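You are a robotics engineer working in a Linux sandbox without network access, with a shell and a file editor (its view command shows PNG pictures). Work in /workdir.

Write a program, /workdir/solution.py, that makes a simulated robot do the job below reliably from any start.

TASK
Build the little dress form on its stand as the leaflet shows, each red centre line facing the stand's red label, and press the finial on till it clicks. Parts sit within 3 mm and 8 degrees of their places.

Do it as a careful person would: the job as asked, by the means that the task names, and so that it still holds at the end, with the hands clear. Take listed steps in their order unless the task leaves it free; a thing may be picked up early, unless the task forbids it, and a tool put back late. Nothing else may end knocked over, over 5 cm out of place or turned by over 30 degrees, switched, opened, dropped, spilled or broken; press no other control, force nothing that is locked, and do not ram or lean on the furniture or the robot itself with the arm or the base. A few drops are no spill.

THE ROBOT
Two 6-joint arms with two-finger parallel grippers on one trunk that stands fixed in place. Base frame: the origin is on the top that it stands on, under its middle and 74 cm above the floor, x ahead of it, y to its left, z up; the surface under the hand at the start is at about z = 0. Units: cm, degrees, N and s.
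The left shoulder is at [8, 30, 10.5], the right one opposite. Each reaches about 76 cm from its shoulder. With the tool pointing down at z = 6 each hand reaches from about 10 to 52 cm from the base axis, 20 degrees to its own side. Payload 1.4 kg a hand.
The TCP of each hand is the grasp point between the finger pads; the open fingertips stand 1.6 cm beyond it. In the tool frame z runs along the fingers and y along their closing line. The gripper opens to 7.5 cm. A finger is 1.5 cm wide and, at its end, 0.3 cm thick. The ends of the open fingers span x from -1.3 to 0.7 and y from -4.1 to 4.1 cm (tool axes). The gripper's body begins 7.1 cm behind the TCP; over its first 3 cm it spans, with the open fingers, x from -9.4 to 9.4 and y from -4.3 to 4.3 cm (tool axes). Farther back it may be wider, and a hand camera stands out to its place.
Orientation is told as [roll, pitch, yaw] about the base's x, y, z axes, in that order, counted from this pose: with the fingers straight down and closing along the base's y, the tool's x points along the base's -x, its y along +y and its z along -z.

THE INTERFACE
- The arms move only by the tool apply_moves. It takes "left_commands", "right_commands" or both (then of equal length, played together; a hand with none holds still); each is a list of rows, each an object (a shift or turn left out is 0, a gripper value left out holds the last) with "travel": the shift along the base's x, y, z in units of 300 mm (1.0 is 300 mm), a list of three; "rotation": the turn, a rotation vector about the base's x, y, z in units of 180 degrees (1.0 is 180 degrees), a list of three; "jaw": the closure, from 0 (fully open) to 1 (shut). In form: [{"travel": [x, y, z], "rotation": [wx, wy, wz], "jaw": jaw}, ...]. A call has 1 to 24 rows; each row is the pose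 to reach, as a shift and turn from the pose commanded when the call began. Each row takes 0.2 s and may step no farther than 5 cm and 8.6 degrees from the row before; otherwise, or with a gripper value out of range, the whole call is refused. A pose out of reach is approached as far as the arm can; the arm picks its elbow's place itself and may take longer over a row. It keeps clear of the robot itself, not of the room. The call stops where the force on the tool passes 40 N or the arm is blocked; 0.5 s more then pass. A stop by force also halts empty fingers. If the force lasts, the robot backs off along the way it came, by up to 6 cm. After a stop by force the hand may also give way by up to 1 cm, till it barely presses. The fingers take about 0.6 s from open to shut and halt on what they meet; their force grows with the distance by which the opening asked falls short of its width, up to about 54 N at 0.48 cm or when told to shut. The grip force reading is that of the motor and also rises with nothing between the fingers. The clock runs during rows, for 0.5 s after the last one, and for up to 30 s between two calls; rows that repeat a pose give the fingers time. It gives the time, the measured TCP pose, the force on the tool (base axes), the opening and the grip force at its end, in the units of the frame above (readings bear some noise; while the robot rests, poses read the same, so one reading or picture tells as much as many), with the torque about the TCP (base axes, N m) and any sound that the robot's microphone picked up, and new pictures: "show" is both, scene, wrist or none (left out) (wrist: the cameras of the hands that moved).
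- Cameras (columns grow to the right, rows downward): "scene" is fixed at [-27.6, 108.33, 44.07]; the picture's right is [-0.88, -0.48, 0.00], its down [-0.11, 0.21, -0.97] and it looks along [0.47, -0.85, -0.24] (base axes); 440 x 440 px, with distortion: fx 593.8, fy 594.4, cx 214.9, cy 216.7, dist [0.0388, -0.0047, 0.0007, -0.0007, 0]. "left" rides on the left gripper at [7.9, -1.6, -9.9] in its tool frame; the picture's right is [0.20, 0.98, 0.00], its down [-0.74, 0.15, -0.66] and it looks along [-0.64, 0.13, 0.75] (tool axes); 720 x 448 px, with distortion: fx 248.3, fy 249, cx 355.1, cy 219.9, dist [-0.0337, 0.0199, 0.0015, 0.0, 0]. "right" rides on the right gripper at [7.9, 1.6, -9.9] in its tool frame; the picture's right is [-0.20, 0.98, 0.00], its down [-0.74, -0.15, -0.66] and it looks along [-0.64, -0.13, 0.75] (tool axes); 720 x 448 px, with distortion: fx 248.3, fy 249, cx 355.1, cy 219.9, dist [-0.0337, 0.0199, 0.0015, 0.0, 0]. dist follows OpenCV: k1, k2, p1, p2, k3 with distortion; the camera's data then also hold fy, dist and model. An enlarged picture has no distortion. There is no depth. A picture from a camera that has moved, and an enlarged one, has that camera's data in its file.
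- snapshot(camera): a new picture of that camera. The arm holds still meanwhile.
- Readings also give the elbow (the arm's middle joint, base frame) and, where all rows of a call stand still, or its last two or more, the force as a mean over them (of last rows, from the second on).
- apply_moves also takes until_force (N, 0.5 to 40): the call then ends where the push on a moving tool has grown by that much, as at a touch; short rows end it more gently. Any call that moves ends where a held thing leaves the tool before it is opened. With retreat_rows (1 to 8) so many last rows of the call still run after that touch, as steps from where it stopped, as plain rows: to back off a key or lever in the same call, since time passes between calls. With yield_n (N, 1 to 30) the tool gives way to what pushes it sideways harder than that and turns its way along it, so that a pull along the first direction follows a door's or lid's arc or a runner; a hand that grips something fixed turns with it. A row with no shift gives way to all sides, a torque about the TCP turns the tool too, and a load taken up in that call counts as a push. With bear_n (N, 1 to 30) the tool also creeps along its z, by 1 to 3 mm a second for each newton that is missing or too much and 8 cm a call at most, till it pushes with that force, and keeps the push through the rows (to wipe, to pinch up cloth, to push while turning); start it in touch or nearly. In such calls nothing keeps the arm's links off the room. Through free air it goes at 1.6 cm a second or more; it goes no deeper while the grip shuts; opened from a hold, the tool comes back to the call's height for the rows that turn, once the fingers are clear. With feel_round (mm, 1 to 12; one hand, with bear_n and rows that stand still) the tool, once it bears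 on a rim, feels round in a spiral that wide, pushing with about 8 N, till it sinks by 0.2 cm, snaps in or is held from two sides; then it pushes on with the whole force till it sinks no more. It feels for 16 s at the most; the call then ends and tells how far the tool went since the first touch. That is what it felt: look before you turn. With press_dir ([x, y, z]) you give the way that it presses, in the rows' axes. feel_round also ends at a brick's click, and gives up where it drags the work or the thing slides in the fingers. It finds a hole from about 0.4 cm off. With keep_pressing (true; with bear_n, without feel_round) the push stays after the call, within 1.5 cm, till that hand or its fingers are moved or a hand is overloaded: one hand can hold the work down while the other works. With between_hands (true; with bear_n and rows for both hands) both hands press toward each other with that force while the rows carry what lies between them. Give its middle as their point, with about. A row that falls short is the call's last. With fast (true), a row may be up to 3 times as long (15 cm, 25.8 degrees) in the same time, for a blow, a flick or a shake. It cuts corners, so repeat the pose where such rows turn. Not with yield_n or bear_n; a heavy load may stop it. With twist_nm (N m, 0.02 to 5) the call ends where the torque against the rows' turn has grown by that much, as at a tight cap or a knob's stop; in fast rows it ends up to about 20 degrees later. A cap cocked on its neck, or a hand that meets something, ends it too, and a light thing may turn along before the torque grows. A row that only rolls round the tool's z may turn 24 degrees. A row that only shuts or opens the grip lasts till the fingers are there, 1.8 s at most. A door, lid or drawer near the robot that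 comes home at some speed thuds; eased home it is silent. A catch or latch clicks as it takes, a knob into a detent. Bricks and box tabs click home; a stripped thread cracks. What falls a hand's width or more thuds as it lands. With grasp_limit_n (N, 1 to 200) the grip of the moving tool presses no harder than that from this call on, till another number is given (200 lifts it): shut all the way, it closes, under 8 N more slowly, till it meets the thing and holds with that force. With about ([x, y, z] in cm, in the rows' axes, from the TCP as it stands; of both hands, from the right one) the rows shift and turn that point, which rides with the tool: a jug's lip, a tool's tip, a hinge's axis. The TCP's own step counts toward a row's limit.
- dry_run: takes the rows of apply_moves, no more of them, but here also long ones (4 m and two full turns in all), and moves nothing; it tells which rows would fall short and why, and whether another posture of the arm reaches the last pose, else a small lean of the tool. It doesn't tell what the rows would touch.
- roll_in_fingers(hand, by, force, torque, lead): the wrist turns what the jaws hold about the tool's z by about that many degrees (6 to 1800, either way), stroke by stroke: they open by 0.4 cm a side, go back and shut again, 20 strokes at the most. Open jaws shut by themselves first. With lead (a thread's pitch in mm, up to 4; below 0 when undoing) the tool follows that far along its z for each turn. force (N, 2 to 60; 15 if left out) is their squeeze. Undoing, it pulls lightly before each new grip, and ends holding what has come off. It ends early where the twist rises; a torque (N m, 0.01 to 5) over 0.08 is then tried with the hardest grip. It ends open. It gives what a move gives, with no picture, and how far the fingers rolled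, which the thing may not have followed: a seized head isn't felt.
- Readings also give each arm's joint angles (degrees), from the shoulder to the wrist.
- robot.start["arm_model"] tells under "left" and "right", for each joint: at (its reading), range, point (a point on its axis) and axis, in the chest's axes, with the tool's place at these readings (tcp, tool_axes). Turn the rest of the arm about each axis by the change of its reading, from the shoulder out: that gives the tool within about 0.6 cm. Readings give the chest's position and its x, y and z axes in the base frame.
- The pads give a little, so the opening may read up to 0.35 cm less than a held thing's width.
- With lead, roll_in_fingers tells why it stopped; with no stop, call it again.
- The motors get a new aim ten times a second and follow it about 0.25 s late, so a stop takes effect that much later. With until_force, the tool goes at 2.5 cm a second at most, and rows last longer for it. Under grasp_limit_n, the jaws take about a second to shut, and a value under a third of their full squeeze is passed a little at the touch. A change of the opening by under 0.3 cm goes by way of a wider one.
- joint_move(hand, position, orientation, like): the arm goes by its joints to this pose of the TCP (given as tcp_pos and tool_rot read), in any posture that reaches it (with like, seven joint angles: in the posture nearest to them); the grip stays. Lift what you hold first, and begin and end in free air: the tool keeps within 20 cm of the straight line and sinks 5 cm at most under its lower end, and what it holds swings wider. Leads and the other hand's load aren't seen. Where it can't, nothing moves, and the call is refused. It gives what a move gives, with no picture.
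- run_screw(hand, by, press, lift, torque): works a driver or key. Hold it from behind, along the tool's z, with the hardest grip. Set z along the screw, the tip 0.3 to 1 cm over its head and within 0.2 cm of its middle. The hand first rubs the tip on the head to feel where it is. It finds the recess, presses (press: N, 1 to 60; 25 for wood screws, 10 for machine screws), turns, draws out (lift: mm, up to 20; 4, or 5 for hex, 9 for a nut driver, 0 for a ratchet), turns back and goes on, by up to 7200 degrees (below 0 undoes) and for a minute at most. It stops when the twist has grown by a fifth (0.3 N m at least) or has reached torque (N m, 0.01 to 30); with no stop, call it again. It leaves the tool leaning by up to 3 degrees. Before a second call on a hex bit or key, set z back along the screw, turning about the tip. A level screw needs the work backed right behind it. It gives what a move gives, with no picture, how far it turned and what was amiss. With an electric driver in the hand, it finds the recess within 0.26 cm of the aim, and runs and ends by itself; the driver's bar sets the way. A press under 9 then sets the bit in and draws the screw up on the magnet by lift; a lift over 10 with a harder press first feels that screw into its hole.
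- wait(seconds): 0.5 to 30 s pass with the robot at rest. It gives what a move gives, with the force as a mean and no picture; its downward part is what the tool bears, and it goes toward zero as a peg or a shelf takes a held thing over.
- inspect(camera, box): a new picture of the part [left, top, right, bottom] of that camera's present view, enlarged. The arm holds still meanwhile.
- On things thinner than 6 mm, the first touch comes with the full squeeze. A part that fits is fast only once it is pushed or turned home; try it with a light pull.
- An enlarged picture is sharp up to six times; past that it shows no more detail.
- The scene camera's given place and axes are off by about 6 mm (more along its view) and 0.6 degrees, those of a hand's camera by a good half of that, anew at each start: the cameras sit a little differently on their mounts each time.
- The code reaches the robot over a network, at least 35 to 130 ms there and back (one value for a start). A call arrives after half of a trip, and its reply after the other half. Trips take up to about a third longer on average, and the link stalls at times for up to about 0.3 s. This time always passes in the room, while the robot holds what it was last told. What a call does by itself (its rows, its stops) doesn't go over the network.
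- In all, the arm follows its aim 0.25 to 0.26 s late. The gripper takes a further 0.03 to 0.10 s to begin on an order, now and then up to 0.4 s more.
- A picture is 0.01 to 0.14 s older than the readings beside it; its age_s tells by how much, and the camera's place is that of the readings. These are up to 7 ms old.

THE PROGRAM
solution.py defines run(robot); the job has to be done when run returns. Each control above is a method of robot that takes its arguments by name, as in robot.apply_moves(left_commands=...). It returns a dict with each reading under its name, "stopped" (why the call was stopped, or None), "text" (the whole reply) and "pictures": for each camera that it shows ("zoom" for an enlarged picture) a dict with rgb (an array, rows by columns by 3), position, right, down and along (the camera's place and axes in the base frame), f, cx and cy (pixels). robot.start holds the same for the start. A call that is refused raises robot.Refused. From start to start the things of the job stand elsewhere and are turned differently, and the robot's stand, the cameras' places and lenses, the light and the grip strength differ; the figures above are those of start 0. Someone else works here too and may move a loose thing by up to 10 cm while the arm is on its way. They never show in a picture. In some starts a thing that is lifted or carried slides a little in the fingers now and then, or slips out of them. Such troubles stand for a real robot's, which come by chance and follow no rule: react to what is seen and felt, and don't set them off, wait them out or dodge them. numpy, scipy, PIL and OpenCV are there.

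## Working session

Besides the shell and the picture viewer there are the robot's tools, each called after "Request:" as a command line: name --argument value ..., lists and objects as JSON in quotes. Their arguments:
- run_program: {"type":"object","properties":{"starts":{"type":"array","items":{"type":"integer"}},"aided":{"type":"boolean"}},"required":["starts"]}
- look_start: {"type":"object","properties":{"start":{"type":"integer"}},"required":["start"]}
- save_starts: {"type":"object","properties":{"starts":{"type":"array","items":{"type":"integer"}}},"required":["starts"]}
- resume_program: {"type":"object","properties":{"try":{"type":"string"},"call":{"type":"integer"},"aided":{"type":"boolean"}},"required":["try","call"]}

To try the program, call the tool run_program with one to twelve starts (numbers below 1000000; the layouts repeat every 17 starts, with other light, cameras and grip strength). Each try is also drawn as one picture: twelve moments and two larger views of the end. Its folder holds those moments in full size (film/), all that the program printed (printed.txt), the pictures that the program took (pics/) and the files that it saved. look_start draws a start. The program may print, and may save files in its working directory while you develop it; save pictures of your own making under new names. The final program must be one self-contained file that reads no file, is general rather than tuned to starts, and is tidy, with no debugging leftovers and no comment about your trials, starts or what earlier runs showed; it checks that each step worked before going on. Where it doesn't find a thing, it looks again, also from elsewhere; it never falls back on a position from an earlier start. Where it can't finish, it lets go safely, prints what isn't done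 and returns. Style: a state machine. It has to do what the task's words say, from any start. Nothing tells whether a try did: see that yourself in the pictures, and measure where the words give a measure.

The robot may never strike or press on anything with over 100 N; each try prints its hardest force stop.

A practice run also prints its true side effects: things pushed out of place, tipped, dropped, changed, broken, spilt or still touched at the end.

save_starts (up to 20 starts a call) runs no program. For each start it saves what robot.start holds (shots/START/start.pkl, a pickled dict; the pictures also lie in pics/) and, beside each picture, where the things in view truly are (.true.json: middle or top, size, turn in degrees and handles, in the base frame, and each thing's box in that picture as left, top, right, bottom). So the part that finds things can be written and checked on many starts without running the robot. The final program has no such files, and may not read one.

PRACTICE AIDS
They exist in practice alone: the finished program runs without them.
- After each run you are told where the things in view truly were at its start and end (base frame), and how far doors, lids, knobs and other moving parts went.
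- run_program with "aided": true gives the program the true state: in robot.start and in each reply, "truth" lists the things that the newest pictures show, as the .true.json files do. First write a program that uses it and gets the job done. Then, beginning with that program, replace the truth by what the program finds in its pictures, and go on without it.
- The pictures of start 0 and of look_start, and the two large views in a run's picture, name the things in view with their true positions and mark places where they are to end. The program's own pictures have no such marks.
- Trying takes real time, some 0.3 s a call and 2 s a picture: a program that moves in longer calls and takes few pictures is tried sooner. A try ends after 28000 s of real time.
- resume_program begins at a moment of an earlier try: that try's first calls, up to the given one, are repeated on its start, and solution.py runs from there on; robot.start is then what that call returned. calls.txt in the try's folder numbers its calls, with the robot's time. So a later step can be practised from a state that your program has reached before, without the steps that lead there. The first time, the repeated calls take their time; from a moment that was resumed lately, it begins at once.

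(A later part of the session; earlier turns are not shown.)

```bash
cd /workdir && cat src/l_job.py
```

```text
# ---------------------------------------------------------------- the job

MOST_SETBACKS = 14
MOST_LEGS = 70

# How far a part may be measured off sideways, in height and in angle: at the right height its joint centres it.
SEATED = np.array([0.45, 0.27, 15.0])


class State(enum.Enum):
    SURVEY = enum.auto()
    SEARCH = enum.auto()
    CHOOSE = enum.auto()
    FETCH = enum.auto()
    SET_DOWN = enum.auto()
    PRESENT = enum.auto()
    LINE_UP = enum.auto()
    ENTER = enum.auto()
    SEAT = enum.auto()
    PRESS = enum.auto()
    RELEASE = enum.auto()
    CHECK = enum.auto()
    AUDIT = enum.auto()
    RECOVER = enum.auto()
    PUT_AWAY = enum.auto()
    LOWER = enum.auto()
    WITHDRAW = enum.auto()
    END = enum.auto()


# Once the job is over, a setback only leads on to the next way of getting clear.
WAY_OUT = {State.PUT_AWAY: State.LOWER, State.LOWER: State.WITHDRAW, State.WITHDRAW: State.END}


class Job:
    """The state machine: each state is the method of that name, which returns the next state."""

    def __init__(self, robot):
        self.rig = Rig(robot)
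        self.room = self.rig.room
        self.planner = Planner(self.rig)
        self.eyes = Eyes(self.planner)
        self.parts = self.eyes.parts
        self.built = {}
        self.name = self.leg = self.seated = self.held = self.trouble = None
        self.setbacks = collections.Counter()
        self.legs = self.attempts = 0
        self.clicked = False

    def run(self, state=State.SURVEY):
        while state is not State.END:
            log('STATE', state, self)
            try:
                state = getattr(self, state.name.lower())()
            except (Trouble, self.rig.robot.Refused, ValueError, LookupError, cv2.error) as trouble:
                log('TROUBLE', trouble)
                self.trouble = trouble
                self.setbacks[self.name] += 1
                hopeless = self.setbacks[self.name] > MOST_SETBACKS + 3
                state = WAY_OUT.get(state, State.END if self.room.board is None else State.PUT_AWAY if hopeless else State.RECOVER)
        self.report()

    def report(self):
        undone = [name for name in STEPS if name not in self.built]
        if undone:
            print(f"Not done: {', '.join(undone)} not in place ({self.trouble}).")
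        elif not self.clicked:
            print('The form is built, but the finial was not heard to click.')
        else:
            print('The form is built and the finial has clicked.')

    @property
    def arm(self):
        return self.leg.arm

    @property
    def joint(self):
        return STEPS[self.name]

    @property
    def base(self):
        return self.parts[self.joint.base]

    def place_of(self, name):
        """The pose that a part has in the form, or will have."""
        if name == 'stand' or name in self.built:
            return self.parts[name].pose
        return self.place_of(STEPS[name].base) @ STEPS[name].seat

    def lose(self, *names):
        for name in names:
            self.eyes.forget(name)
            self.built.pop(name, None)
        return State.SEARCH

    # ---- finding

    def survey(self):
        tools = self.eyes.survey(self.eyes.calibrate())
        if self.eyes.missing:
            self.eyes.search(self.room.board[:3, 3], 45, 3, tools)
        if all(name in self.parts for name in ('first arm', 'second arm')):
            arms = sorted((self.parts['first arm'], self.parts['second arm']), key=lambda part: part.pose[1, 3])
            self.parts['first arm'], self.parts['second arm'] = arms
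        return State.CHOOSE

    def search(self):
        """Looks for what is missing, first round where it was, then all over the table."""
        self.setbacks[self.name] += 1
        missing = self.eyes.missing
        for name in missing:
            if name not in self.parts and name in self.eyes.last_seen:
                self.eyes.search(self.eyes.last_seen[name].middle, 15, 3)
        if self.eyes.missing:
            self.eyes.search(self.room.board[:3, 3], 50, 6)
        if 'stand' in missing and 'stand' in self.parts:
            for name, on_stand in self.built.items():
                self.parts[name].pose = self.parts['stand'].pose @ on_stand
        if self.eyes.missing:
            self.setbacks[self.name] += 3
            raise Trouble(f"{', '.join(self.eyes.missing)} not found")
        return State.CHOOSE

    # ---- moving parts

    def plan(self, name, detour, keep_off=()):
        """Sets the next leg for a part; False if there is none."""
        joint, keep_off = STEPS[name], [self.parts[other].middle for other in ('stand', *keep_off)]
        leg = self.planner.next_leg(self.parts[name], joint, joint.seats(self.place_of(joint.base)), detour, keep_off)
        if leg:
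            self.name, self.leg = name, leg
        log('   plan', name, detour, leg)
        return leg is not None

    def choose(self):
        """Decides which part goes where next: to its seat, to a better place on the board, or out of the way."""
        self.legs += 1
        if self.legs > MOST_LEGS or self.setbacks[self.name] > MOST_SETBACKS:
            return State.PUT_AWAY
        if self.eyes.missing:
            return State.SEARCH
        loose = [name for name in STEPS if name not in self.built]
        if not loose:
            return State.AUDIT
        if self.rig.holder:
            self.parts[self.name].pose = self.arm.carried().pose
            if self.plan(self.name, 4 if self.name == loose[0] and self.attempts < 6 else -np.inf):
                return State.PRESENT if self.leg.final else State.SET_DOWN
            raise Trouble(f'there is no place for the {self.name}')

        def distance(name, *others):
            return min(np.linalg.norm((self.parts[name].middle - self.parts[other].middle)[:2]) for other in others)

        for name in loose[1:]:
            if name not in ('cage', 'hip', 'waist') and distance(name, 'stand') < FORM_ZONE and self.plan(name, -np.inf):
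                return State.FETCH
        staged = self.name == loose[0] and self.leg and not self.leg.final
        if self.plan(loose[0], 99 if staged else 4):
            return State.FETCH
        self.setbacks[self.name] += 1
        for name in sorted(loose[1:], key=lambda other: distance(other, loose[0], 'stand')):
            if distance(name, loose[0], 'stand') < FORM_ZONE and self.plan(name, -np.inf, loose[:1]):
                return State.FETCH
        raise Trouble(f'there is no way to take the {loose[0]}')

    def go(self, T):
        """Takes the working arm to a pose, or has later plans avoid that pose."""
        self.rig.park(self.arm.other)
        if not self.arm.travel(T):
            self.planner.shun(self.arm, self.leg.goal @ self.leg.grip if self.arm.load else self.parts[self.name].pose @ self.leg.grip)
            raise Trouble(f'there is no way for the {self.arm.hand} arm')
        self.rig.pause()
        return self.eyes.check_round(self.arm.snapshot())

    def fetch(self):
        arm, leg, part = self.arm, self.leg, self.parts[self.name]
        believed, rise = part.pose, rise_over(part.kind, part.pose)
        arm.open_to(opening_for(leg.width))
        gone = self.go(lifted(believed @ leg.grip, rise))
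        error = None if gone else self.eyes.confirm(part, arm)
        if error is None:
            return self.lose(*gone or [self.name])
        if part.kind in ('plate', 'finial'):
            part.pose = part.pose @ pose(R=rz(-yaw_of(inverse(believed) @ part.pose)))
        if (np.array(apart(part.pose, believed)) > [0.6, 7]).any():
            return State.CHOOSE
        grip = error @ part.pose @ leg.grip
        arm.slide(lifted(grip, 1.2), 1.0, until_force=20)
        arm.settle(lifted(grip, 1.2), 0.1, until_force=20)
        arm.slide(grip, 0.6, until_force=20)
        arm.settle(grip, 0.06, until_force=20)
        log('   at', difference(arm.tool, grip)[3:], arm.force)
        if apart(arm.tool, grip)[0] < 0.35:
            arm.open_to(0)
            log('   gap', arm.gap, leg.width)
            if -0.5 < arm.gap - leg.width < 0.35:
                self.room.things.remove(part)
                arm.load, self.attempts = part.moved(inverse(leg.grip)), 0
                arm.slide(lifted(arm.tool, rise), 1.0)
                return State.PRESENT if leg.final else State.SET_DOWN
            arm.open_to(opening_for(leg.width))
        arm.slide(lifted(arm.tool, rise), 1.0)
        self.planner.shun(arm, grip)
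        raise Trouble(f'the fingers missed the {self.name}')

    def has_slid(self, rise):
        """Whether the part lies so differently in the fingers that the leg has to be planned anew."""
        grip = inverse(self.arm.load.pose)
        if self.leg.final:
            grip = inverse(self.leg.goal) @ self.joint.nearest_seat(self.base.pose, self.arm.carried().pose) @ grip
        distance, angle = apart(grip, self.leg.grip)
        log('   slid', '%.2f %.1f' % (distance, angle))
        return (distance > 0.3 or angle > 5) and (angle > 35 or not self.planner.can_handle(
            self.arm, None, self.leg.goal @ grip, self.leg.width, rise))

    def set_down(self):
        arm, leg, part = self.arm, self.leg, self.parts[self.name]
        rise = rise_over(part.kind, leg.goal)
        gone = self.go(lifted(leg.goal @ inverse(arm.load.pose), rise))
        if gone:
            return self.lose(*gone)
        error = self.eyes.measure_load(arm, [arm.zoom(points_of(arm.carried()))])
        if self.has_slid(rise):
            return State.CHOOSE
        down = (np.eye(4) if error is None else error) @ leg.goal @ inverse(arm.load.pose)
        arm.slide(lifted(down, 0.9), 1.0, until_force=15)
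        for _ in range(3):
            arm.slide(lifted(down, -0.1), 0.3, until_force=12)
            log('   down', difference(arm.tool, down)[3:], arm.force)
            if arm.tool[2, 3] < down[2, 3] + 0.08 or arm.force[2] > 4:
                break
        part.pose = shifted(leg.goal, (arm.tool - down)[:3, 3] * [1, 1, 0])
        self.let_go(rise)
        arm.snapshot()
        return State.CHOOSE if self.eyes.confirm(part, arm) is not None else self.lose(self.name)

    def let_go(self, rise):
        self.arm.load = None
        self.room.things.append(self.parts[self.name])
        self.arm.open_to(opening_for(self.leg.width))
        self.arm.slide(lifted(self.arm.tool, rise), 0.8)
        self.rig.pause()

    # ---- joining parts

    def target(self, height):
        """The pose of the hand that has the part at this height over its seat."""
        return lifted(self.seated, height)

    def off(self):
        """Where the held part is by the readings, from its seat."""
        return (self.arm.tool - self.seated)[:3, 3]

    def zooms(self, part):
        near = points_of(self.base)
        near = near[np.linalg.norm(near - carry(part.pose, self.joint.mouth), axis=1) < 7 + self.joint.hover / 2]
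        return [arm.zoom(np.r_[points_of(part), near]) for arm in (self.arm, self.arm.other)]

    def sight(self):
        """Finds the held part and its base with both cameras; tells the error of the arm's pose, or None."""
        self.rig.pause()
        shots = self.zooms(self.arm.carried())
        error = self.eyes.measure_load(self.arm, shots, self.base)
        if error is not None:
            self.held = self.arm.load.moved(inverse(error) @ self.arm.carried().pose)
            log('   sight', np.round(self.joint.offset(self.base.pose, self.held.pose), 2), 'base %.2f' % support(self.base, shots, [*self.room.things, self.held])[0], self.arm.force)
        return error, shots

    def take_aim(self):
        """Aims the free part anew at its seat; tells how far it is off sideways, in height and in angle."""
        error, shots = self.sight()
        if error is None:
            self.attempts += 3
            raise Trouble(f'the {self.name} does not show in the fingers')
        if support(self.base, shots, [*self.room.things, self.held])[0] < 0.3:
            self.attempts += 3
            self.lose('stand' if self.setbacks[self.name] < 6 else self.joint.base)
            raise Trouble(f'the {self.joint.base} has moved')
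        if self.has_slid(self.joint.hover):
            raise Trouble(f'the {self.name} has slid in the fingers')
        self.leg.goal = self.joint.nearest_seat(self.base.pose, self.held.pose)
        self.leg.grip = inverse(self.arm.load.pose)
        self.seated = error @ self.leg.goal @ self.leg.grip
        return self.joint.offset(self.base.pose, self.held.pose)

    def gauge(self):
        """How high the entered part is over its seat. The base gives way to it, so the aim is kept but for its height."""
        resting_pose = self.base.pose
        if self.sight()[0] is not None:
            self.seated[2, 3] = self.arm.tool[2, 3] - self.joint.offset(self.base.pose, self.held.pose)[1]
        self.base.pose = resting_pose
        return self.off()[2]

    def present(self):
        """Brings the part over its seat, and the other hand's camera to where it sees the joint."""
        arm, joint = self.arm, self.joint
        seated = self.leg.goal @ inverse(arm.load.pose)
        gone = self.go(lifted(seated, joint.hover))
        if gone:
            return self.lose(*gone)
        entering = arm.load.moved(lifted(self.leg.goal, joint.entry + 0.5))
        points = np.r_[points_of(entering, 7), points_of(self.base, 7)]
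        points = points[np.linalg.norm(points - carry(entering.pose, joint.mouth), axis=1) < 5]
        works = [lifted(seated, height) for height in (joint.hover, 0, joint.hover + 2)]
        views = self.planner.viewpoints(arm.other, points, works, [self.parts[name] for name in ('stand', *self.built)])
        self.eyes.look_from(arm.other, views[self.attempts // 3:] + views)
        self.take_aim()
        return State.LINE_UP

    def line_up(self):
        """Brings the part's mouth right over the opening."""
        arm, entry = self.arm, self.joint.entry
        arm.slide(self.target(max(self.off()[2], entry + 0.8)), 0.4)
        arm.slide(self.target(entry + 0.8), 0.4, until_force=15)
        for _ in range(3):
            for _ in range(3):
                arm.slide(self.target(entry + 0.35), 0.3, until_force=15)
                log('   settle', self.off(), arm.force)
                if np.hypot(*self.off()[:2]) < 0.05 or self.off()[2] > entry + 0.75:
                    break
            aside, _, angle = self.take_aim()
            if aside < 0.25 and angle < 4:
                break
        if aside > 0.06:
            arm.slide(self.target(entry + 0.25), 0.3, until_force=15)
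        return State.ENTER

    def push(self, height, force):
        self.arm.slide(self.target(height), 0.12, until_force=force)
        log('   push %.2f' % height, self.off(), self.arm.force)

    def enter(self):
        """Lowers the part into the opening, with a light push if it sticks; after a miss it aims a little to one side."""
        entry, hanging = self.joint.entry, max(0, self.arm.force[2])
        self.seated = shifted(self.seated, rz(137 * self.attempts) @ EX * min(0.12, 0.04 * max(0, self.attempts - 1)))
        for _ in range(5):
            self.push(entry - 0.4, 12)
            if self.off()[2] < entry - 0.23 or self.arm.force[2] - hanging > (3 if self.joint.mouth[0] else 7):
                break
        if self.gauge() < entry - 0.18:
            return State.PRESS if self.name == 'finial' else State.SEAT
        return self.back_off()

    def back_off(self):
        self.attempts += 1
        self.arm.slide(lifted(self.arm.tool, max(1.0, self.joint.entry + 1 - self.off()[2])), 0.3)
        if self.attempts % 3:
            self.take_aim()
            return State.LINE_UP
        raise Trouble(f'the {self.name} does not go in')

    def seat(self):
        """Pushes the part home. One that sticks well inside is let go to settle, as pulling it out would lift its base."""
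        for height in (self.joint.entry / 3, 0.05):
            self.push(height, 12)
        for _ in range(3):
            self.push(-0.15, 20)
            if self.gauge() < 0.12 or self.arm.force[2] > 15:
                break
        return State.RELEASE if self.off()[2] < self.joint.entry - 0.5 else self.back_off()

    def press(self):
        """Presses the finial on until it clicks."""
        self.rig.heard = ''
        for height in (0.22, 0.05, *[-0.2] * 10):
            self.push(height, 20)
            self.clicked = any(sound in self.rig.heard for sound in ('snap', 'click'))
            if self.clicked or self.arm.force[2] > 28:
                break
        return State.RELEASE if self.clicked or self.gauge() < 0.1 else self.back_off()

    def release(self):
        arm = self.arm
        self.parts[self.name].pose = self.joint.facing_front(self.base.pose, lifted(self.leg.goal, max(0, self.off()[2])))
        for _ in range(4):
            arm.slide(lifted(arm.tool, 0.1), 0.1)
            log('   eased', self.off(), arm.force)
            if arm.force[2] < 3:
                break
        self.let_go(self.joint.hover)
        return State.CHECK

    def offset_seen(self, name, shots):
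        """How far the pictures have a part off its seat; None if they don't show it there."""
        part, joint = self.parts[name], STEPS[name]
        base = self.parts[joint.base]
        starts = [(part.pose, 0.5), (joint.nearest_seat(base.pose, part.pose), 0.8), (part.pose, 1.2)]
        if self.eyes.refit(part, shots, starts, lambda _, reach: spread(5 * reach, 0.4 * reach), base) <= PRESENT:
            return None
        log('   check', name, np.round(joint.offset(base.pose, part.pose), 2), part)
        return np.abs(joint.offset(base.pose, part.pose))

    def check(self):
        """Looks whether the part sits in its place without the hand."""
        part = self.parts[self.name]
        offset = self.offset_seen(self.name, self.zooms(part))
        if offset is None:
            return self.lose(self.name)
        if (offset < SEATED).all() or self.name == 'finial' and self.clicked:
            part.pose = self.joint.facing_front(self.base.pose, part.pose)
            self.built[self.name] = inverse(self.parts['stand'].pose) @ part.pose
            return State.CHOOSE
        raise Trouble(f'the {self.name} does not sit in its place')

    # ---- ending

    def audit(self):
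        """Looks once more at the form's arms, which hang free and could have been brushed by a later step."""
        for name in ('first arm', 'second arm'):
            points, bust = points_of(self.parts[name]), self.parts['bust']
            arm = self.rig.arms['left' if points[0, 1] > bust.middle[1] else 'right']
            self.rig.park(arm.other)
            if self.eyes.look_from(arm, self.planner.viewpoints(arm, points, [arm.other.tool], [self.parts[name]])):
                offset = self.offset_seen(name, [arm.zoom(np.r_[points, points_of(bust)])])
                if offset is None:
                    return self.lose(name)
                if (offset > 2 * SEATED).any():
                    del self.built[name]
                    return State.CHOOSE
        return State.WITHDRAW

    def recover(self):
        """Gets clear after a setback, and takes stock of a part that has left the fingers."""
        if self.leg and self.arm.has_dropped():
            part = self.parts[self.name]
            part.pose, self.arm.load = self.arm.carried().pose, None
            near_seat = self.leg.final and apart(part.pose, self.leg.goal)[0] < self.joint.hover + 1
            self.arm.raise_by(3.0)
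            if not near_seat:
                return self.lose(self.name)
            self.room.things.append(part)
            self.arm.open_to(opening_for(self.leg.width))
            self.rig.pause()
            return State.CHECK
        if self.leg and self.arm.load and self.leg.final:
            height = self.arm.carried().pose[2, 3] - self.leg.goal[2, 3]
            self.arm.raise_by(np.clip(self.joint.hover - height, 0, self.joint.hover))
        self.rig.pause()
        return State.CHOOSE

    def put_away(self):
        """Sets a part that is still held down on the board."""
        if self.rig.holder and self.plan(self.name, -np.inf):
            self.set_down()
        return State.LOWER

    def lower(self):
        """Where a part is held even now, lowers it until it rests on something, and lets go."""
        arm = self.rig.holder
        if arm:
            height, arm.load = points_of(arm.carried())[:, 2].min(), None
            arm.slide(lifted(arm.tool, -height), 0.5, until_force=8)
            arm.open_to(opening_for(self.leg.width))
            arm.raise_by(5.0)
        return State.WITHDRAW

    def withdraw(self):
        for arm in self.rig.arms.values():
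            self.rig.park(arm)
        return State.END


def run(robot):
    Job(robot).run()
```

```bash
cd /workdir && cat src/e_fit.py src/g_rig.py
```

```text
# ---------------------------------------------------------------- fitting outlines to pictures

def spread(turn, shift):
    """Covariance of a pose from standard deviations in degrees and cm."""
    return np.diag(np.r_[np.radians(np.broadcast_to(turn, 3)), np.broadcast_to(shift, 3)] ** 2)


class Thing:
    """A shape at a pose that is known to within a covariance."""

    def __init__(self, kind, shape, at, doubt=None):
        self.kind, self.shape, self.pose, self.doubt = kind, shape, at, doubt

    @property
    def middle(self):
        return carry(self.pose, self.shape.middle)

    def moved(self, at, doubt=None):
        return Thing(self.kind, self.shape, at, doubt)

    def hides(self, P, eye):
        back = inverse(self.pose)
        return self.shape.hides(carry(back, P), carry(back, eye))

    def gap(self, P):
        return self.shape.gap(carry(inverse(self.pose), P))


class Balls:
    """Spheres that stand for the robot's links and mast."""

    def __init__(self, balls):
        self.centres, self.radii = balls[:, :3], balls[:, 3] - 1.0

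    def hides(self, P, eye):
        length = np.linalg.norm(P - eye, axis=1)[:, None]
        along = (P - eye) @ (self.centres - eye).T / length
        aside = ((self.centres - eye) ** 2).sum(1) - along ** 2
        return ((along > 0) & (along < length) & (aside < self.radii ** 2)).any(1)


class Shot:
    """A picture, the pose of its camera, and what of the robot stood in the way: its own hand and other screens."""

    def __init__(self, lens, at, doubt, hand=None, screens=()):
        self.lens, self.pose, self.doubt = lens, at, doubt
        self.hand, self.screens = hand, list(screens)
        self.motors, self.located = None, False

    @property
    def eye(self):
        return self.pose[:3, 3]

    def project(self, P):
        C = (P - self.eye) @ self.pose[:3, :3]
        return np.where(C[..., 2:] > 1.0, self.lens.pixels(C), -1e4)

    def sees(self, P, others=()):
        seen = self.lens.shows(self.project(P), 4)
        for screen in [*([self.hand.moved(self.pose @ self.hand.pose)] if self.hand else []), *self.screens, *others]:
            if seen.any():
                seen[seen] = ~screen.hides(P[seen], self.eye)
        return seen

    def outline(self, thing, others=()):
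        P, N, paint, rim = thing.shape.outline(carry(inverse(thing.pose), self.eye))
        P, N = carry(thing.pose, P), N @ thing.pose[:3, :3].T
        seen = self.sees(P, [other for other in others if other is not thing])
        return P[seen], N[seen], paint[seen], rim[seen]


class Trace:
    """The edges that a picture shows near the outline of one thing."""

    def __init__(self, shot, thing, outline, reach):
        self.shot, self.thing = shot, thing
        self.P, self.N, self.paint, self.rim = outline
        uv = shot.project(self.P)
        across = (shot.project(self.P + 0.01 * self.N) - uv) / 0.01
        scale = np.linalg.norm(across, axis=1)
        across /= scale[:, None]
        step = 1 if reach * np.median(scale) < 18 else 2 if reach * np.median(scale) < 40 else 4
        half = int(np.clip(reach * np.median(scale) / step, 2, 20)) + 3
        line = uv[:, None] + (np.arange(-half, half + 1) * step)[:, None] * across[:, None]
        aside = (across[:, ::-1] * [-1, 1])[:, None] * 1.5 * step
        before, middle, after = (sample(shot.lens.tones(0.8 * step), line + k * aside) for k in (-1, 0, 1))
        strength = self.strength((before + middle + after) / 3, np.abs(after - before).mean(-1) / 3)
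        left, peak, right = strength[:, :-2], strength[:, 1:-1], strength[:, 2:]
        best = np.argsort(-np.where((peak >= left) & (peak > right), peak, -1), axis=1)[:, :3]
        left, peak, right = (np.take_along_axis(a, best, 1) for a in (left, peak, right))
        nudge = np.clip(0.5 * (left - right) / np.minimum(left + right - 2 * peak, -1e-6), -0.5, 0.5)
        self.pixel = step / scale
        self.offsets = (best + nudge - (half - 3)) * self.pixel[:, None]
        self.weights = np.where((peak >= left) & (peak > right), peak.clip(0) ** 2 / (peak ** 2 + 0.03 ** 2), 0)
        self.weights *= 0.6 + 0.4 * peak.clip(1e-6) / peak[:, :1].clip(1e-6)

    def strength(self, profile, lengthwise):
        """How much each step of a profile looks like the edge of that paint."""
        slope = (profile[:, 3:-1] - profile[:, 1:-3]) / 2
        light = slope.mean(-1)
        general = np.sqrt(light ** 2 + (slope[..., 0] - slope[..., 2]) ** 2 + 2 * (slope[..., 0] - slope[..., 1]) ** 2)
        warmth = profile[:, :-4, 0] - profile[:, :-4, 2]
        warm = (self.rim & (self.paint <= WOOD))[:, None]
        general *= np.where(warm, np.clip((warmth - 0.08) / 0.12, 0, 1), 1)
        paint = self.paint[:, None]
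        strength = np.select([paint == RED, paint == BLACK, paint == SHINY],
                             [1.5 * (slope[..., 1] - slope[..., 0]), light * self.rim[:, None],
                              np.where(light < 0, 1, 0.25) * general], general)
        return strength - 0.7 * lengthwise[:, 2:-2]

    def slopes(self, about):
        return np.c_[np.cross(self.P - about.pose[:3, 3], self.N), self.N]

    def pull(self, moved, width):
        """Where the edges draw each point, and how surely."""
        width = np.maximum(width, 0.8 * self.pixel)[:, None]
        w = self.weights / (1 + ((self.offsets - moved[:, None]) / width) ** 2) ** 3
        total = w.sum(1)
        return (w * self.offsets).sum(1) / (total + 1e-9), total / (total + 0.15) / (0.04 ** 2 + self.pixel ** 2)

    def support(self):
        """For each point, how clearly an edge lies right there."""
        return (self.weights * (np.abs(self.offsets) < np.maximum(0.05, 1.1 * self.pixel)[:, None])).max(1)


def trace_all(things, shots, others, reach):
    outlines = ((shot, thing, shot.outline(thing, [*things, *others])) for shot in shots for thing in things)
    return [Trace(*item, reach) for item in outlines if len(item[2][0]) >= 8]


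def fit(things, shots, others=(), reaches=(0.5, 0.2, 0.1), cameras=True):
    """Moves things, and within their doubt the cameras, until the outlines lie on the pictures' edges."""
    nodes = list(things) + (list(shots) if cameras else [])
    slot = {id(node): slice(6 * i, 6 * i + 6) for i, node in enumerate(nodes)}
    starts = [node.pose for node in nodes]
    prior = np.zeros((6 * len(nodes),) * 2)
    for node in nodes:
        prior[slot[id(node)], slot[id(node)]] = np.linalg.inv(node.doubt)
    H, traces = prior, []
    for reach in reaches:
        traces = trace_all(things, shots, others, reach)
        if not traces:
            break
        blocks = []
        for trace in traces:
            J = np.zeros((len(trace.P), len(prior)))
            J[:, slot[id(trace.thing)]] = trace.slopes(trace.thing)
            if cameras:
                J[:, slot[id(trace.shot)]] = -trace.slopes(trace.shot)
            blocks.append(J)
        J = np.concatenate(blocks)
        back = prior @ np.concatenate([difference(start, node.pose) for start, node in zip(starts, nodes)])
        step = np.zeros(len(prior))
        for width in reach * np.array([1.2, 1, 0.8, 0.65, 0.5, 0.4, 0.3, 0.3]):
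            goal, weight = map(np.concatenate, zip(*(trace.pull(block @ step, width) for trace, block in zip(traces, blocks))))
            H = (J.T * weight) @ J + prior
            step = np.linalg.solve(H, (J.T * weight) @ goal + back)
        for node in nodes:
            node.pose = nudged(node.pose, step[slot[id(node)]])
    covariance = np.linalg.inv(H)
    for thing in things:
        thing.doubt = covariance[slot[id(thing)], slot[id(thing)]]


def support(thing, shots, others=()):
    """The share of the thing's outline that the pictures bear out, and a score in which marks count more than cloth."""
    traces = trace_all([thing], shots, others, 0.1)
    values = np.concatenate([[], *(trace.support() for trace in traces)])
    paint = np.concatenate([[], *(trace.paint for trace in traces)])
    return values.sum() / max(40, len(values)), (values - 0.45) @ np.where(paint == CLOTH, 0.3, 1)

# ---------------------------------------------------------------- driving the robot

FULL_GAP = 7.5


class Trouble(Exception):
    """A step didn't work out."""


def parked(hand):
    return pose([22, SIDE[hand] * 47, 24], aim(SIDE[hand] * 20, 30))


def between(A, B, step):
    """Poses along the straight line from A to B."""
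    distance, angle = apart(B, A)
    count = int(max(distance / step, angle / (2.4 * step))) + 1
    return [nudged(A, difference(B, A) * i / count) for i in range(count + 1)]


class Arm:
    """One arm with its hand and camera. Poses given to it are true poses, not motor readings."""

    def __init__(self, rig, hand):
        self.rig, self.hand, self.room = rig, hand, rig.room
        picture = rig.robot.start['pictures'][hand]
        self.model = ArmModel(hand, inverse(self.reading) @ stated_pose(picture))
        self.cast = self.colour_cast(Lens(picture))
        self.load = self.anchor = None

    @property
    def other(self):
        return self.rig.arms[OTHER[self.hand]]

    @property
    def reading(self):
        turn = Rotation.from_euler('xyz', self.rig.readings[self.hand + '_tool_rot'], degrees=True)
        return pose(self.rig.readings[self.hand + '_tcp_pos'], turn.as_matrix() @ FINGERS_DOWN)

    @property
    def motors(self):
        return joints_for(self.hand, self.reading, 9)

    @property
    def gap(self):
        return self.rig.readings[self.hand + '_finger_gap']

    @property
    def force(self):
        return np.array(self.rig.readings[self.hand + '_force'])

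    @property
    def tool(self):
        return self.model.tool(self.motors)

    def carried(self):
        return self.load.moved(self.tool @ self.load.pose)

    def has_dropped(self):
        return self.load is not None and self.gap < 0.3

    def posture(self, T):
        return Posture(self.hand, joints_for(self.hand, T, 9), self.gap, self.load)

    def can_reach(self, T, spare=3.0):
        return joint_room(joints_for(self.hand, T)) > -6 and joint_room(self.model.joints(T)) > spare

    def reading_for(self, T):
        q = self.model.joints(T)
        if np.isnan(q).any():
            raise Trouble('a pose is out of reach')
        return forward(self.hand, q)[0]

    def call(self, rows, **options):
        reply = self.rig.note(self.rig.robot.apply_moves(**{self.hand + '_commands': rows}, **options))
        return reply.get('stopped')

    def play(self, poses, **options):
        """Runs the motors through the poses, the first being the present one; tells why it stopped short."""
        for first in range(0, len(poses) - 1, 24):
            steps = [difference(T, poses[first]) for T in poses[first + 1:first + 25]]
            rows = [{'travel': (d[3:] / 30).tolist(), 'rotation': (d[:3] / np.pi).tolist()} for d in steps]
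            stopped = self.call(rows, **options)
            if stopped:
                return stopped
        return None

    def slide(self, T, step=1.5, **options):
        return self.play(between(self.reading, self.reading_for(T), step), **options)

    def settle(self, T, tolerance, **options):
        """Closes in on a nearby pose until the readings agree with it."""
        for _ in range(3):
            distance, angle = apart(self.tool, T)
            if distance < tolerance and angle < 8 * tolerance or self.slide(T, 0.5, **options) or self.force[2] > 8:
                return

    def raise_by(self, height):
        if height > 0.2 and self.can_reach(lifted(self.tool, height), 0):
            self.slide(lifted(self.tool, height), 0.6)

    def follow(self, waypoints):
        """Goes along joint waypoints at an even pace, with a soft start and end."""
        fine = [forward(self.hand, a + (b - a) * t)[0] for a, b in zip(waypoints, waypoints[1:])
                for t in np.linspace(0, 1, int(np.abs(b - a).max() / 0.7) + 2)[1:]]
        steps = [apart(a, b) for a, b in zip(fine, fine[1:])]
        length = np.cumsum([0] + [max(distance, angle / 1.9) for distance, angle in steps])
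        pace, marks = 2.6 if self.load else 3.3, [0.0]
        while marks[-1] < length[-1]:
            marks.append(marks[-1] + min(pace, 0.8 + 0.6 * marks[-1], 0.6 + 0.4 * (length[-1] - marks[-1])))
        poses = [self.reading]
        for i in np.minimum(np.searchsorted(length, marks[1:] or [0]), len(fine) - 1):
            poses += between(poses[-1], self.reading_for(fine[i]), 3.5)[1:]
        return self.play(poses)

    def travel(self, T, effort=3):
        """Goes round everything to the pose; False where there is no way."""
        self.rig.update_room()
        start, goal = joints_for(self.hand, self.tool, 9), joints_for(self.hand, T)
        waypoints = self.room.route(self.hand, start, goal, self.gap, self.load, effort)
        if waypoints is None:
            return False
        stopped = self.follow(waypoints)
        if stopped or apart(self.tool, T)[0] > 2.5:
            raise Trouble(f'the {self.hand} arm was held up on its way ({stopped})')
        return True

    def climb(self):
        """Goes up over all loose parts."""
        return self.travel(forward(self.hand, cruising(self.hand, joints_for(self.hand, self.tool, 9), self.gap, self.load))[0], 1)

    def open_to(self, gap, **options):
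        self.call([{'jaw': float(np.clip(1 - gap / FULL_GAP, 0, 1))}] * 3, **options)

    def screen(self, own):
        return Thing('gripper', gripper_shape(self.hand, round(self.gap, 1), 0.12, not own), self.tool)

    def shot_of(self, lens, at, doubt):
        links = [arm.posture(arm.tool).balls for arm in (self, self.other)]
        screens = [self.other.screen(False), Balls(np.concatenate([MAST, links[0][:9], links[1]]))]
        shot = Shot(lens, at, doubt, self.screen(True).moved(inverse(self.model.eye)), screens)
        shot.motors = self.motors
        return shot

    def colour_cast(self, lens):
        """How the camera tints the neutral grey of the fingers."""
        points = Shape(finger_blocks(self.gap, FINGER[1:4], -0.25)).skin
        tones = np.median(sample(lens.tones(2.0), lens.pixels(carry(inverse(self.model.mount), points))), 0)
        return tones - tones.mean()

    def find_fingers(self, lens):
        """Measures where the camera truly sits, from the outline of the fingers."""
        fingers = Thing('fingers', Shape(finger_blocks(self.gap, FINGER[:3])), np.eye(4), spread(0.01, 0.001))
        shot = Shot(lens, self.model.mount, spread(0.35, 0.35))
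        fit([fingers], [shot], reaches=(1.2, 0.6, 0.3, 0.15))
        if support(fingers, [shot])[0] > 0.45:
            self.model.eye = shot.pose
            return True
        return False

    def snapshot(self, picture=None):
        """A whole picture, which is also the anchor for enlarged ones."""
        picture = picture or self.rig.note(self.rig.robot.snapshot(camera=self.hand))['pictures'][self.hand]
        shot = self.shot_of(Lens(picture, self.cast), self.model.camera(self.motors), self.model.doubt(self.motors))
        if self.room.board is not None:
            self.locate(shot)
        self.anchor = copy.copy(shot)
        return shot

    def locate(self, shot):
        """Places the camera of a whole picture; where that shows the grid, it also improves the calibration."""
        at, doubt = self.model.camera(shot.motors), self.model.doubt(shot.motors)
        located = locate_on_board(shot.lens, at, doubt, self.room.board)
        if located:
            self.model.learn(shot.motors, *located)
            gain = doubt @ np.linalg.inv(doubt + located[1])
            at, doubt = nudged(at, gain @ difference(located[0], at)), doubt - gain @ doubt + spread(0.03, 0.01)
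        shot.pose, shot.doubt, shot.located = at, doubt, bool(located)

    def camera(self):
        """The camera's present pose and its covariance, carried on from the last picture where that is near."""
        q, anchor = self.motors, self.anchor
        away = np.abs(q - anchor.motors).max()
        if away > 8:
            return self.model.camera(q), self.model.doubt(q)
        return (nudged(self.model.camera(q), difference(anchor.pose, self.model.camera(anchor.motors))),
                anchor.doubt + spread(min(0.1, 0.3 * away), min(0.045, 0.15 * away)))

    def error_in(self, shot):
        """What takes a pose as this camera's picture has it to the pose as the arm's readings would have it."""
        return self.tool @ self.model.eye @ inverse(shot.pose)

    def zoom(self, points):
        """An enlarged picture that takes in the points."""
        lens = self.anchor.lens
        uv = np.clip(lens.pixels(carry(inverse(self.camera()[0]), points)), 0, lens.size)
        half = lens.size / 2 * np.clip(((uv.max(0) - uv.min(0) + 16) / lens.size).max(), 1 / 6, 0.9)
        centre = np.clip((uv.max(0) + uv.min(0)) / 2, half, lens.size - half)
        corners = [int(v) for v in (*(centre - half), *(centre + half))]
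        picture = self.rig.note(self.rig.robot.inspect(camera=self.hand, box=corners))['pictures']['zoom']
        return self.shot_of(Lens(picture, self.cast), *self.camera())


class Rig:
    """The robot with its latest readings."""

    def __init__(self, robot):
        self.robot = robot
        self.readings = dict(robot.start)
        self.heard = ''
        self.room = Room()
        self.arms = {hand: Arm(self, hand) for hand in HANDS}

    @property
    def holder(self):
        return next((arm for arm in self.arms.values() if arm.load), None)

    def note(self, reply):
        self.readings.update(reply)
        self.heard += f" {reply.get('heard') or ''}".rstrip()
        if any(arm.has_dropped() for arm in self.arms.values()):
            raise Trouble('the part has left the fingers')
        return reply

    def pause(self, seconds=0.5):
        self.note(self.robot.wait(seconds=seconds))

    def update_room(self):
        for hand, arm in self.arms.items():
            self.room.arms[hand] = arm.posture(arm.tool)

    def park(self, arm):
        """Takes an empty hand out of the way, if need be after the other one."""
        def go(mover):
            return mover.load or apart(mover.tool, parked(mover.hand))[0] < 3 or mover.travel(parked(mover.hand))

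        if not (go(arm) or go(arm.other) and go(arm)):
            raise Trouble(f'the {arm.hand} arm finds no way out')

    def recentre(self, shots):
        """Moves the board, and all that was measured on it, so that the fingers are on the whole where they are read."""
        pairs = [(arm.model.tool(q), forward(arm.hand, q)[0]) for arm in self.arms.values() for q, *_ in arm.model.sightings]
        true, read = (np.array(poses)[:, :2, 3] @ [1, 1j] for poses in zip(*pairs))
        turn = np.angle(np.vdot(true - true.mean(), read - read.mean()))
        shift = read.mean() - true.mean() * np.exp(1j * turn)
        T = pose([shift.real, shift.imag, 0], spin(turn * EZ))
        self.room.board = T @ self.room.board
        for arm in self.arms.values():
            arm.model.rebase(T)
        for shot in [*shots, *(arm.anchor for arm in self.arms.values())]:
            shot.pose = T @ shot.pose
```

```bash
cd /workdir && cat src/h_plan.py src/i_scout.py
```

```text
# ---------------------------------------------------------------- the leaflet's steps

SQUARE, ROUND = range(0, 360, 90), range(0, 360, 15)


class Joint:
    """How a part sits on another: its seat there, the height over the seat at which it enters, and its mouth."""

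    def __init__(self, base, seat, entry, mouth=(0, 0, 0), turns=(0,)):
        self.base, self.seat, self.entry = base, seat, entry
        self.mouth, self.turns = np.array(mouth, float), turns
        self.hover = entry + 1.8 + (mouth[2] if mouth[0] == 0 else 0)

    def seats(self, base):
        return [base @ self.seat @ pose(R=rz(turn)) for turn in self.turns]

    def nearest_turn(self, base, at):
        turn = yaw_of(inverse(base @ self.seat) @ at)
        return turn if self.turns is ROUND else min(self.turns, key=lambda option: abs(wrap(option - turn)))

    def nearest_seat(self, base, at):
        return base @ self.seat @ pose(R=rz(self.nearest_turn(base, at)))

    def facing_front(self, base, at):
        """The same pose of a symmetric part, told with its front towards the front of the form."""
        return at @ pose(R=rz(-self.nearest_turn(base, at)))

    def offset(self, base, at):
        """How far the mouth is off sideways and over its seat, and by what angle the part is off."""
        seat = self.nearest_seat(base, at)
        miss = carry(inverse(seat) @ at, self.mouth) - self.mouth
        return np.hypot(*miss[:2]), miss[2], apart(at, seat)[1]


STEPS = {
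    'pole': Joint('stand', pose([0, 0, 1.39]), 2.56, turns=SQUARE),
    'cage': Joint('pole', pose([0, 0, 4.6]), 2.76, (0, 0, 2.26), (0, 180)),
    'hip': Joint('pole', pose([0, 0, 7.58]), 2.03),
    'waist': Joint('hip', pose([0, 0, 5.63]), 1.18),
    'bust': Joint('waist', pose([0, 0, 3.22]), 1.18),
    'first arm': Joint('bust', pose([6.37, 0, -0.63]), 1.17, (-1.7, 0, 4.63)),
    'second arm': Joint('bust', pose([-6.37, 0, -0.63], rz(180)), 1.17, (-1.7, 0, 4.63)),
    'neck': Joint('bust', pose([0, 0, 7.25]), 1.18),
    'plate': Joint('neck', pose([0, 0, 2.41]), 1.47, turns=ROUND),
    'finial': Joint('neck', pose([0, 0, 3.21]), 0.67, turns=ROUND),
}


def kind_of(name):
    return name.split()[-1]


# ---------------------------------------------------------------- choosing grips and viewpoints

# Where the fingers may take a part: from which height up to which, and the headings in the part's frame.
HOLDS = {
    'pole': (7.2, 9.5, SQUARE), 'cage': (1.5, 2.95, (0, 180)), 'hip': (5.74, 6.78, SQUARE), 'waist': (3.35, 4.39, SQUARE),
    'bust': (7.33, 8.4, SQUARE), 'arm': (3.2, 5.4, (0, 155, 167, 180, 193, 205)), 'neck': (0.9, 2.4, ROUND),
    'plate': (0.1, 0.8, ROUND), 'finial': (1.2, 2.6, ROUND),
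}
AWKWARD_HEADINGS = {'arm': ROUND, 'cage': [end + turn for end in (0, 180) for turn in (-36, -24, -12, 0, 12, 24, 36)]}
PAD = np.array([(x, 0, z) for z in np.arange(1.6, -3, -0.1) for x in np.arange(FINGER_FRONT, -0.56 - 0.9 * (1.6 - z), -0.115)])
FORM_ZONE = 14.5


def width_in(shape, grip):
    """The width of what lies between the pads, and its middle along the closing line."""
    x, y, z = carry(inverse(grip), shape.skin).T
    across = y[(x < FINGER_FRONT + 0.1) & (z < 1.6) & (x > -0.65 - 0.9 * (1.6 - z))]
    return (np.ptp(across), (across.max() + across.min()) / 2) if len(across) else (0.0, 0.0)


@functools.cache
def grips(kind, awkward):
    """Tool poses in the part's frame that hold it, with the part's width there and what speaks against each."""
    low, high, headings = HOLDS[kind]
    reach = 0.45 if kind == 'arm' or awkward and kind == 'pole' else 0.7 if awkward and kind != 'cage' else np.inf
    found = []
    for heading in AWKWARD_HEADINGS.get(kind, headings) if awkward else headings:
        for tilt in range(-45, 91, 5) if awkward else range(-10, 61, 5):
            touch = PAD @ aim(0, tilt).T
            lowest = touch[:, 2].min()
            ahead = touch[touch[:, 2] < lowest + high - low, 0]
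            at = pose(rz(heading) @ [-max(ahead.mean(), ahead.max() - reach), 0, low - lowest], aim(heading, tilt))
            askew = (kind in AWKWARD_HEADINGS) * min(3, (wrap(2 * heading) / (70 if awkward and kind == 'arm' else 30)) ** 2)
            for T in [at] + [at @ pose(R=rz(180))] * (tilt > 60):
                width, middle = width_in(SHAPES[kind], T)
                if width < FULL_GAP - 0.7:
                    found.append((T @ pose(middle * EY), width, abs(tilt - 10) / 40 + askew))
    return [np.array(column) for column in zip(*found)]


def opening_for(width):
    return min(FULL_GAP, width + (2.2 if width < 4 else 1.3))


def is_lying(at):
    return lean_of(at) > 25


def rise_over(kind, at):
    """How far the hand goes up over a part that rests at that pose."""
    skin = SHAPES[kind].skin
    return max(3.5, np.ptp(skin @ at[2, :3]) + 1.2 if is_lying(at) else skin[:, 2].max() - HOLDS[kind][0] + 1.7)


def strain(arm, poses):
    """A rough cost of working at each of the poses; infinite where they are out of reach."""
    q = joints_for(arm.hand, poses) - arm.model.errors[:6]
    spare = joint_room(q)
    cost = np.maximum(0, 12 - spare) / 6 + np.maximum(0, 50 - q[..., 2]) / 20 + np.abs(q[..., 4] - 90) / 90
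    return np.where(spare > 2, cost, np.inf)


def crowding(arm, poses, tower):
    """A rough cost of working close to the mast or to the half-built form, or of reaching past them."""
    foot = TURRET[:2] * [1, SIDE[arm.hand]]
    tip, camera, knuckle = ((poses @ point)[..., :2] for point in ([0, 0, 0, 1], [9, 0, -11, 1], [-HAND_OFFSET, 0, -HAND, 1]))
    points = np.stack([tip, camera] + [foot + (knuckle - foot) * t for t in (0.55, 0.7, 0.85, 1, 1.1)])
    to_mast, to_tower = (np.linalg.norm(points - place, axis=-1).min(0) for place in (0, tower[:2]))
    return np.maximum(0, 12 - to_mast) / 3 + np.maximum(0, 15 - to_tower) * np.clip((tower[2] - 7) / 30, 0, 0.5)


def is_grounded(poses):
    """Whether fingertips or camera would be under the table, or the fingers would close up and down."""
    corners = np.array([[0, 0, 1.6, 1], [10, 0, -8.5, 1], [-9.8, 0, -6.2, 1]])
    return ((poses[..., 2, :] @ corners.T).min(-1) < 0) | (np.abs(poses[..., 2, 1]) > 0.37)


class Leg:
    """One pick and place."""

    def __init__(self, arm, grip, width, goal, final):
        self.arm, self.grip, self.width, self.goal, self.final = arm, grip, width, goal, final


class Planner:
    def __init__(self, rig):
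        self.rig, self.room = rig, rig.room
        self.parked = {hand: Posture(hand, joints_for(hand, parked(hand)), FULL_GAP) for hand in HANDS}
        self.shunned = []

    def is_clear(self, arm, T, gap, margin=WORK_MARGIN, other=None, **details):
        """Whether the arm reaches a pose with room to spare; the other arm is taken as parked unless it is given."""
        other = other or self.parked[OTHER[arm.hand]]
        return arm.can_reach(T) and self.room.clearance(arm.hand, joints_for(arm.hand, T), gap, other=other, **details) > margin

    def can_handle(self, arm, part, T, width, rise):
        """Whether the hand, open or shut on the part, can go straight up and down over the pose."""
        return (all(self.is_clear(arm, lifted(T, h), opening_for(width), ignore=[part]) for h in (0, rise / 2, rise))
                and all(self.is_clear(arm, lifted(T, h), width, 0.1 + 0.1 * h, ignore=[part]) for h in (0, 0.9, 1.8)))

    def shun(self, arm, T):
        """Has later plans avoid working at that pose."""
        self.shunned.append((arm, T))

    def next_leg(self, part, joint, seats, detour, keep_off):
        """The best way to a seat, or at the extra cost of a detour, to a place on the board that leads there."""
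        spots, tower = self.free_spots(part, keep_off), seats[0][:3, 3]
        turns = [rz(yaw) for yaw in range(0, 360, 20)]
        stops = [pose(spot, turn) for spot in spots for turn in (turns[:1] if part.kind == 'plate' else turns)]
        for choices in self.choices(part):
            leg = self.first_leg(part, choices, seats, joint.hover, stops, detour, tower)
            if leg:
                return leg
        if is_lying(part.pose):
            rests = np.concatenate([resting(self.room, part.kind, turn @ part.pose[:3, :3], spots) for turn in turns])
            leg = self.first_leg(part, choices, stops, rise_over(part.kind, np.eye(4)), rests, 0, tower)
            if leg:
                leg.final = False
        return leg

    def choices(self, part):
        """The sets of grips to try one after the other: the usual ones, then also the awkward ones; or the present hold."""
        usual, holder = grips(part.kind, False), self.rig.holder
        if holder:
            extra = [inverse(holder.load.pose)[None], [holder.gap], [0]]
        else:
            extra = [column[~is_grounded(part.pose @ grips(part.kind, True)[0])] for column in grips(part.kind, True)]
        widened = [np.concatenate(pair) for pair in zip(usual, extra)]
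        return [widened] if holder or is_lying(part.pose) else [usual, widened]

    def first_leg(self, part, choices, goals, hover, stops, detour, tower):
        """The first leg of the cheapest way to one of the goals, straight or by one of the stops."""
        (poses, widths, dislike), holder = choices, self.rig.holder
        arms, places, first_stop = list(self.rig.arms.values()), np.array([part.pose, *goals, *stops]), 1 + len(goals)
        rises = [hover if 0 < i < first_stop else rise_over(part.kind, at) for i, at in enumerate(places)]
        costs = np.zeros((len(places), 2, len(poses)), 'f4')
        for (i, at), (a, arm) in itertools.product(enumerate(places), enumerate(arms)):
            work = at @ poses
            effort = np.where(is_grounded(work), np.inf, np.maximum(strain(arm, work), strain(arm, lifted(work, rises[i]))))
            costs[i, a] = 2 * effort + dislike if i and at[2, 3] > 1 else effort + crowding(arm, work, tower) + dislike / 2
            for T in (T for shunner, T in self.shunned if shunner is arm):
                costs[i, a] += 5 * ((np.abs(work - T)[:, :3] / [0.25, 0.25, 0.25, 2.5]).max((1, 2)) < 1)
        if holder:
            costs[0] = np.inf
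            costs[0, arms.index(holder), -1] = 0

        @functools.cache
        def works(i, a, g):
            return i == 0 and holder or self.can_handle(arms[a], part, places[i] @ poses[g], widths[g], rises[i])

        def best(table):
            return np.unravel_index(table.argmin(), table.shape)

        for _ in range(1500):
            placing, resting_costs = costs[1:first_stop].min(0), costs[first_stop:]
            staged = np.r_[(resting_costs + costs[0]).min((1, 2)) + (resting_costs + placing).min((1, 2)), np.inf]
            direct = (costs[0] + placing).min() if detour > -np.inf else np.inf
            if min(direct, staged.min()) == np.inf:
                break
            stop = 0 if direct < np.inf and direct - detour <= staged.min() else first_stop + staged.argmin()
            last = best(costs[stop] + placing)
            visits = [(1 + costs[(slice(1, first_stop), *last)].argmin(), *last), (stop, *last)]
            if stop:
                visits += [(i, *best(costs[0] + costs[stop])) for i in (stop, 0)]
            blocked = next((visit for visit in visits[::-1] if not works(*visit)), None)
            if blocked is None:
                goal, a, g = visits[-2]
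                return Leg(arms[a], poses[g], widths[g], places[goal], not stop)
            costs[blocked] = np.inf
        return None

    def free_spots(self, part, keep_off):
        """Places on the board with room round them, well away from the given ones."""
        spots = carry(self.room.board, [(x, y, BOARD_TOP) for x in np.arange(-14, 13, 5.0) for y in np.arange(-30, 31, 5.0)])
        spots = spots[cdist(spots[:, :2], np.array(keep_off)[:, :2]).min(1) > FORM_ZONE + 1]
        reach = part.shape.radius if is_lying(part.pose) else np.linalg.norm(part.shape.skin[:, :2], axis=1).max()
        points = np.concatenate([carry(thing.pose, thing.shape.skin[::4]) for thing in self.room.things if thing is not part])
        room = np.minimum(cdist(spots[:, :2], points[:, :2]).min(1), self.room.inside_board(spots) + 3) - reach
        return spots[room >= np.clip(np.sort(room)[-15], 1.5, 4.5)]

    @staticmethod
    def views_of(arm, target, distances, tilts=(5, 20, 35, 50, 65), angles=(28, 12)):
        """Tool poses from which the camera has the target in the free part of its picture."""
        turns = np.array([aim(heading, tilt) for heading in range(-180, 180, 15) for tilt in tilts])
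        poses = []
        for distance, angle in itertools.product(distances, np.radians(angles)):
            seen = carry(arm.model.eye, distance * np.array([0, -np.sin(angle), np.cos(angle)]))
            T = np.tile(np.eye(4), (len(turns), 1, 1))
            T[:, :3, :3], T[:, :3, 3] = turns, target - turns @ seen
            poses.append(T)
        return np.concatenate(poses)

    def viewpoints(self, arm, points, works, subjects):
        """Poses from which the arm sees the points well, across the view of the other, which works at the given poses."""
        target, holder = points.mean(0), arm.other
        poses = self.views_of(arm, target, (19, 22, 26, 31, 38))
        rays = (poses @ arm.model.eye)[:, :3, 3] - target
        cost = strain(arm, poses) / 2 + np.linalg.norm(rays, axis=1) / 10
        cost += np.abs(np.degrees(np.arcsin(unit(rays)[:, 2])) - 15) / 25
        cost += np.maximum(0, np.nan_to_num(joints_for(arm.hand, poses)[:, 0]) - 55) / 20
        cost += 4 * (unit(rays[:, :2]) @ unit((carry(works[0], holder.model.eye[:3, 3]) - target)[:2])) ** 2
        screens = [thing for thing in self.room.things if thing not in subjects] + [holder.screen(False).moved(works[0])]
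        others, found = [holder.posture(T) for T in works], []
        for i in np.argsort(cost)[:600]:
            if np.isinf(cost[i]) or sum(total < cost[i] for total, _ in found) >= 6:
                break
            if all(self.is_clear(arm, poses[i], arm.gap, margin, other, above=OVER_PARTS - 1)
                   for other, margin in zip(others, (TRAVEL_MARGIN + 0.4, 1.0, 1.0))):
                shot = Shot(arm.anchor.lens, poses[i] @ arm.model.eye, None, screens=[arm.screen(True).moved(poses[i])])
                found.append((cost[i] + 8 * (1 - shot.sees(points, screens).mean()), i))
        return [poses[i] for _, i in sorted(found)[:6]]

# ---------------------------------------------------------------- looking round

def lookout(hand, turn):
    return pose([28, SIDE[hand] * 25, 21], aim(SIDE[hand] * (turn - 50), 28))


def find_board(shots):
    """A rough pose of the board, from where the pictures show blue; None if there is too little."""
    x, y = np.mgrid[-10:80, -75:76]
    cells = np.c_[x.ravel(), y.ravel(), np.full(x.size, BOARD_TOP)]
    votes = np.zeros(len(cells), 'f4')
    for shot in shots:
        seen = shot.sees(cells) & (np.linalg.norm(cells - shot.eye, axis=1) < 60)
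        votes[seen] += np.where(sample(blue_in(shot.lens), shot.project(cells[seen])), 1, -1)
    around = np.stack(np.mgrid[-44:45, -44:45], -1)
    best = (400, None)
    for yaw in range(-44, 45, 2):
        outside = (np.abs(around @ rz(yaw)[:2, :2]) - BOARD_HALF).max(-1)
        kernel = np.clip(-outside, -1, 1) * (outside < 4)
        score = cv2.filter2D(np.sign(votes).reshape(x.shape), -1, kernel, borderType=cv2.BORDER_CONSTANT)
        if score.max() > best[0]:
            best = (score.max(), pose(cells[score.argmax()] * [1, 1, 0], rz(yaw)))
    return best[1]


class Scout:
    """Takes pictures of a region of the table, each from where it adds most to those there are."""

    def __init__(self, planner, centre, radius, shots=()):
        self.planner, self.room, self.shots = planner, planner.room, list(shots)
        self.cells = self.room.table_cells(centre, radius, min(4.0, radius / 6)) + EZ
        self.seen = np.zeros((len(self.cells), 6))
        self.tried = {hand: [] for hand in HANDS}
        for shot in self.shots:
            self.count(shot)

    def worth(self, eye):
        """How well a camera there would show each cell, and from which side."""
        rays = eye - self.cells
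        distance = np.linalg.norm(rays, axis=-1)
        side = (np.arctan2(rays[..., 1], rays[..., 0]) * 3 / np.pi % 6).astype(int) % 6
        return np.minimum(33 / distance, 1) ** 3 * np.clip(3 * rays[..., 2] / distance - 1, 0, 1), side

    def count(self, shot):
        worth, side = self.worth(shot.eye)
        self.seen[np.arange(len(side)), side] += worth * shot.sees(self.cells, self.room.things)

    def gain(self, eye, seen):
        worth, side = self.worth(eye)
        need = np.exp(-0.7 * self.seen.sum(1, keepdims=True) - self.seen)
        return (worth * seen * need[np.arange(len(need)), side]).mean(-1)

    def options(self, arm):
        """Tool poses, the most promising first."""
        places = itertools.product((10, 18, 26, 34, 42), SIDE[arm.hand] * np.arange(-4, 53, 8), (17, 23))
        turns = [aim(heading, tilt) for heading in range(-180, 180, 20) for tilt in (5, 20, 35)]
        poses = np.array([pose(place, turn) for place in places for turn in turns])
        most_strain, margin = (1.2, TRAVEL_MARGIN + 1) if len(arm.model.sightings) > 3 else (0.4, 3.9)
        poses = poses[strain(arm, poses) < most_strain]
        cameras = poses @ arm.model.eye
        C = (self.cells - cameras[:, None, :3, 3]) @ cameras[:, :3, :3]
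        slope = C[..., :2] / np.maximum(C[..., 2:], 0.01)
        free = (np.abs(slope) < [1.35, 0.85]).all(-1) & ((slope[..., 1] < -0.05) | (np.abs(slope[..., 0]) > 0.85))
        gains = self.gain(cameras[:, None, :3, 3], free)
        other, found = arm.other.posture(arm.other.tool), []
        for i in np.argsort(-gains)[:300]:
            if sum(gain > 0.9 * gains[i] for gain, _ in found) >= 4:
                break
            if (all(sum(apart(poses[i], T)) > 12 for T in self.tried[arm.hand])
                    and self.planner.is_clear(arm, poses[i], arm.gap, margin, other, above=OVER_PARTS + 2)):
                shot = arm.shot_of(arm.anchor.lens, cameras[i], None)
                shot.screens[1] = Balls(np.r_[MAST, other.balls, arm.posture(poses[i]).balls[:2]])
                found.append((self.gain(shot.eye, shot.sees(self.cells, self.room.things)), i))
        return [poses[i] for _, i in sorted(found, reverse=True)[:4]]

    def look(self, arm):
        """One more picture, from where the arm can show most; None if it gets nowhere."""
        for T in self.options(arm):
            self.tried[arm.hand].append(T)
            if arm.travel(T, 1):
                self.planner.rig.pause()
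                self.shots.append(arm.snapshot())
                self.count(self.shots[-1])
                return self.shots[-1]
        return None
```

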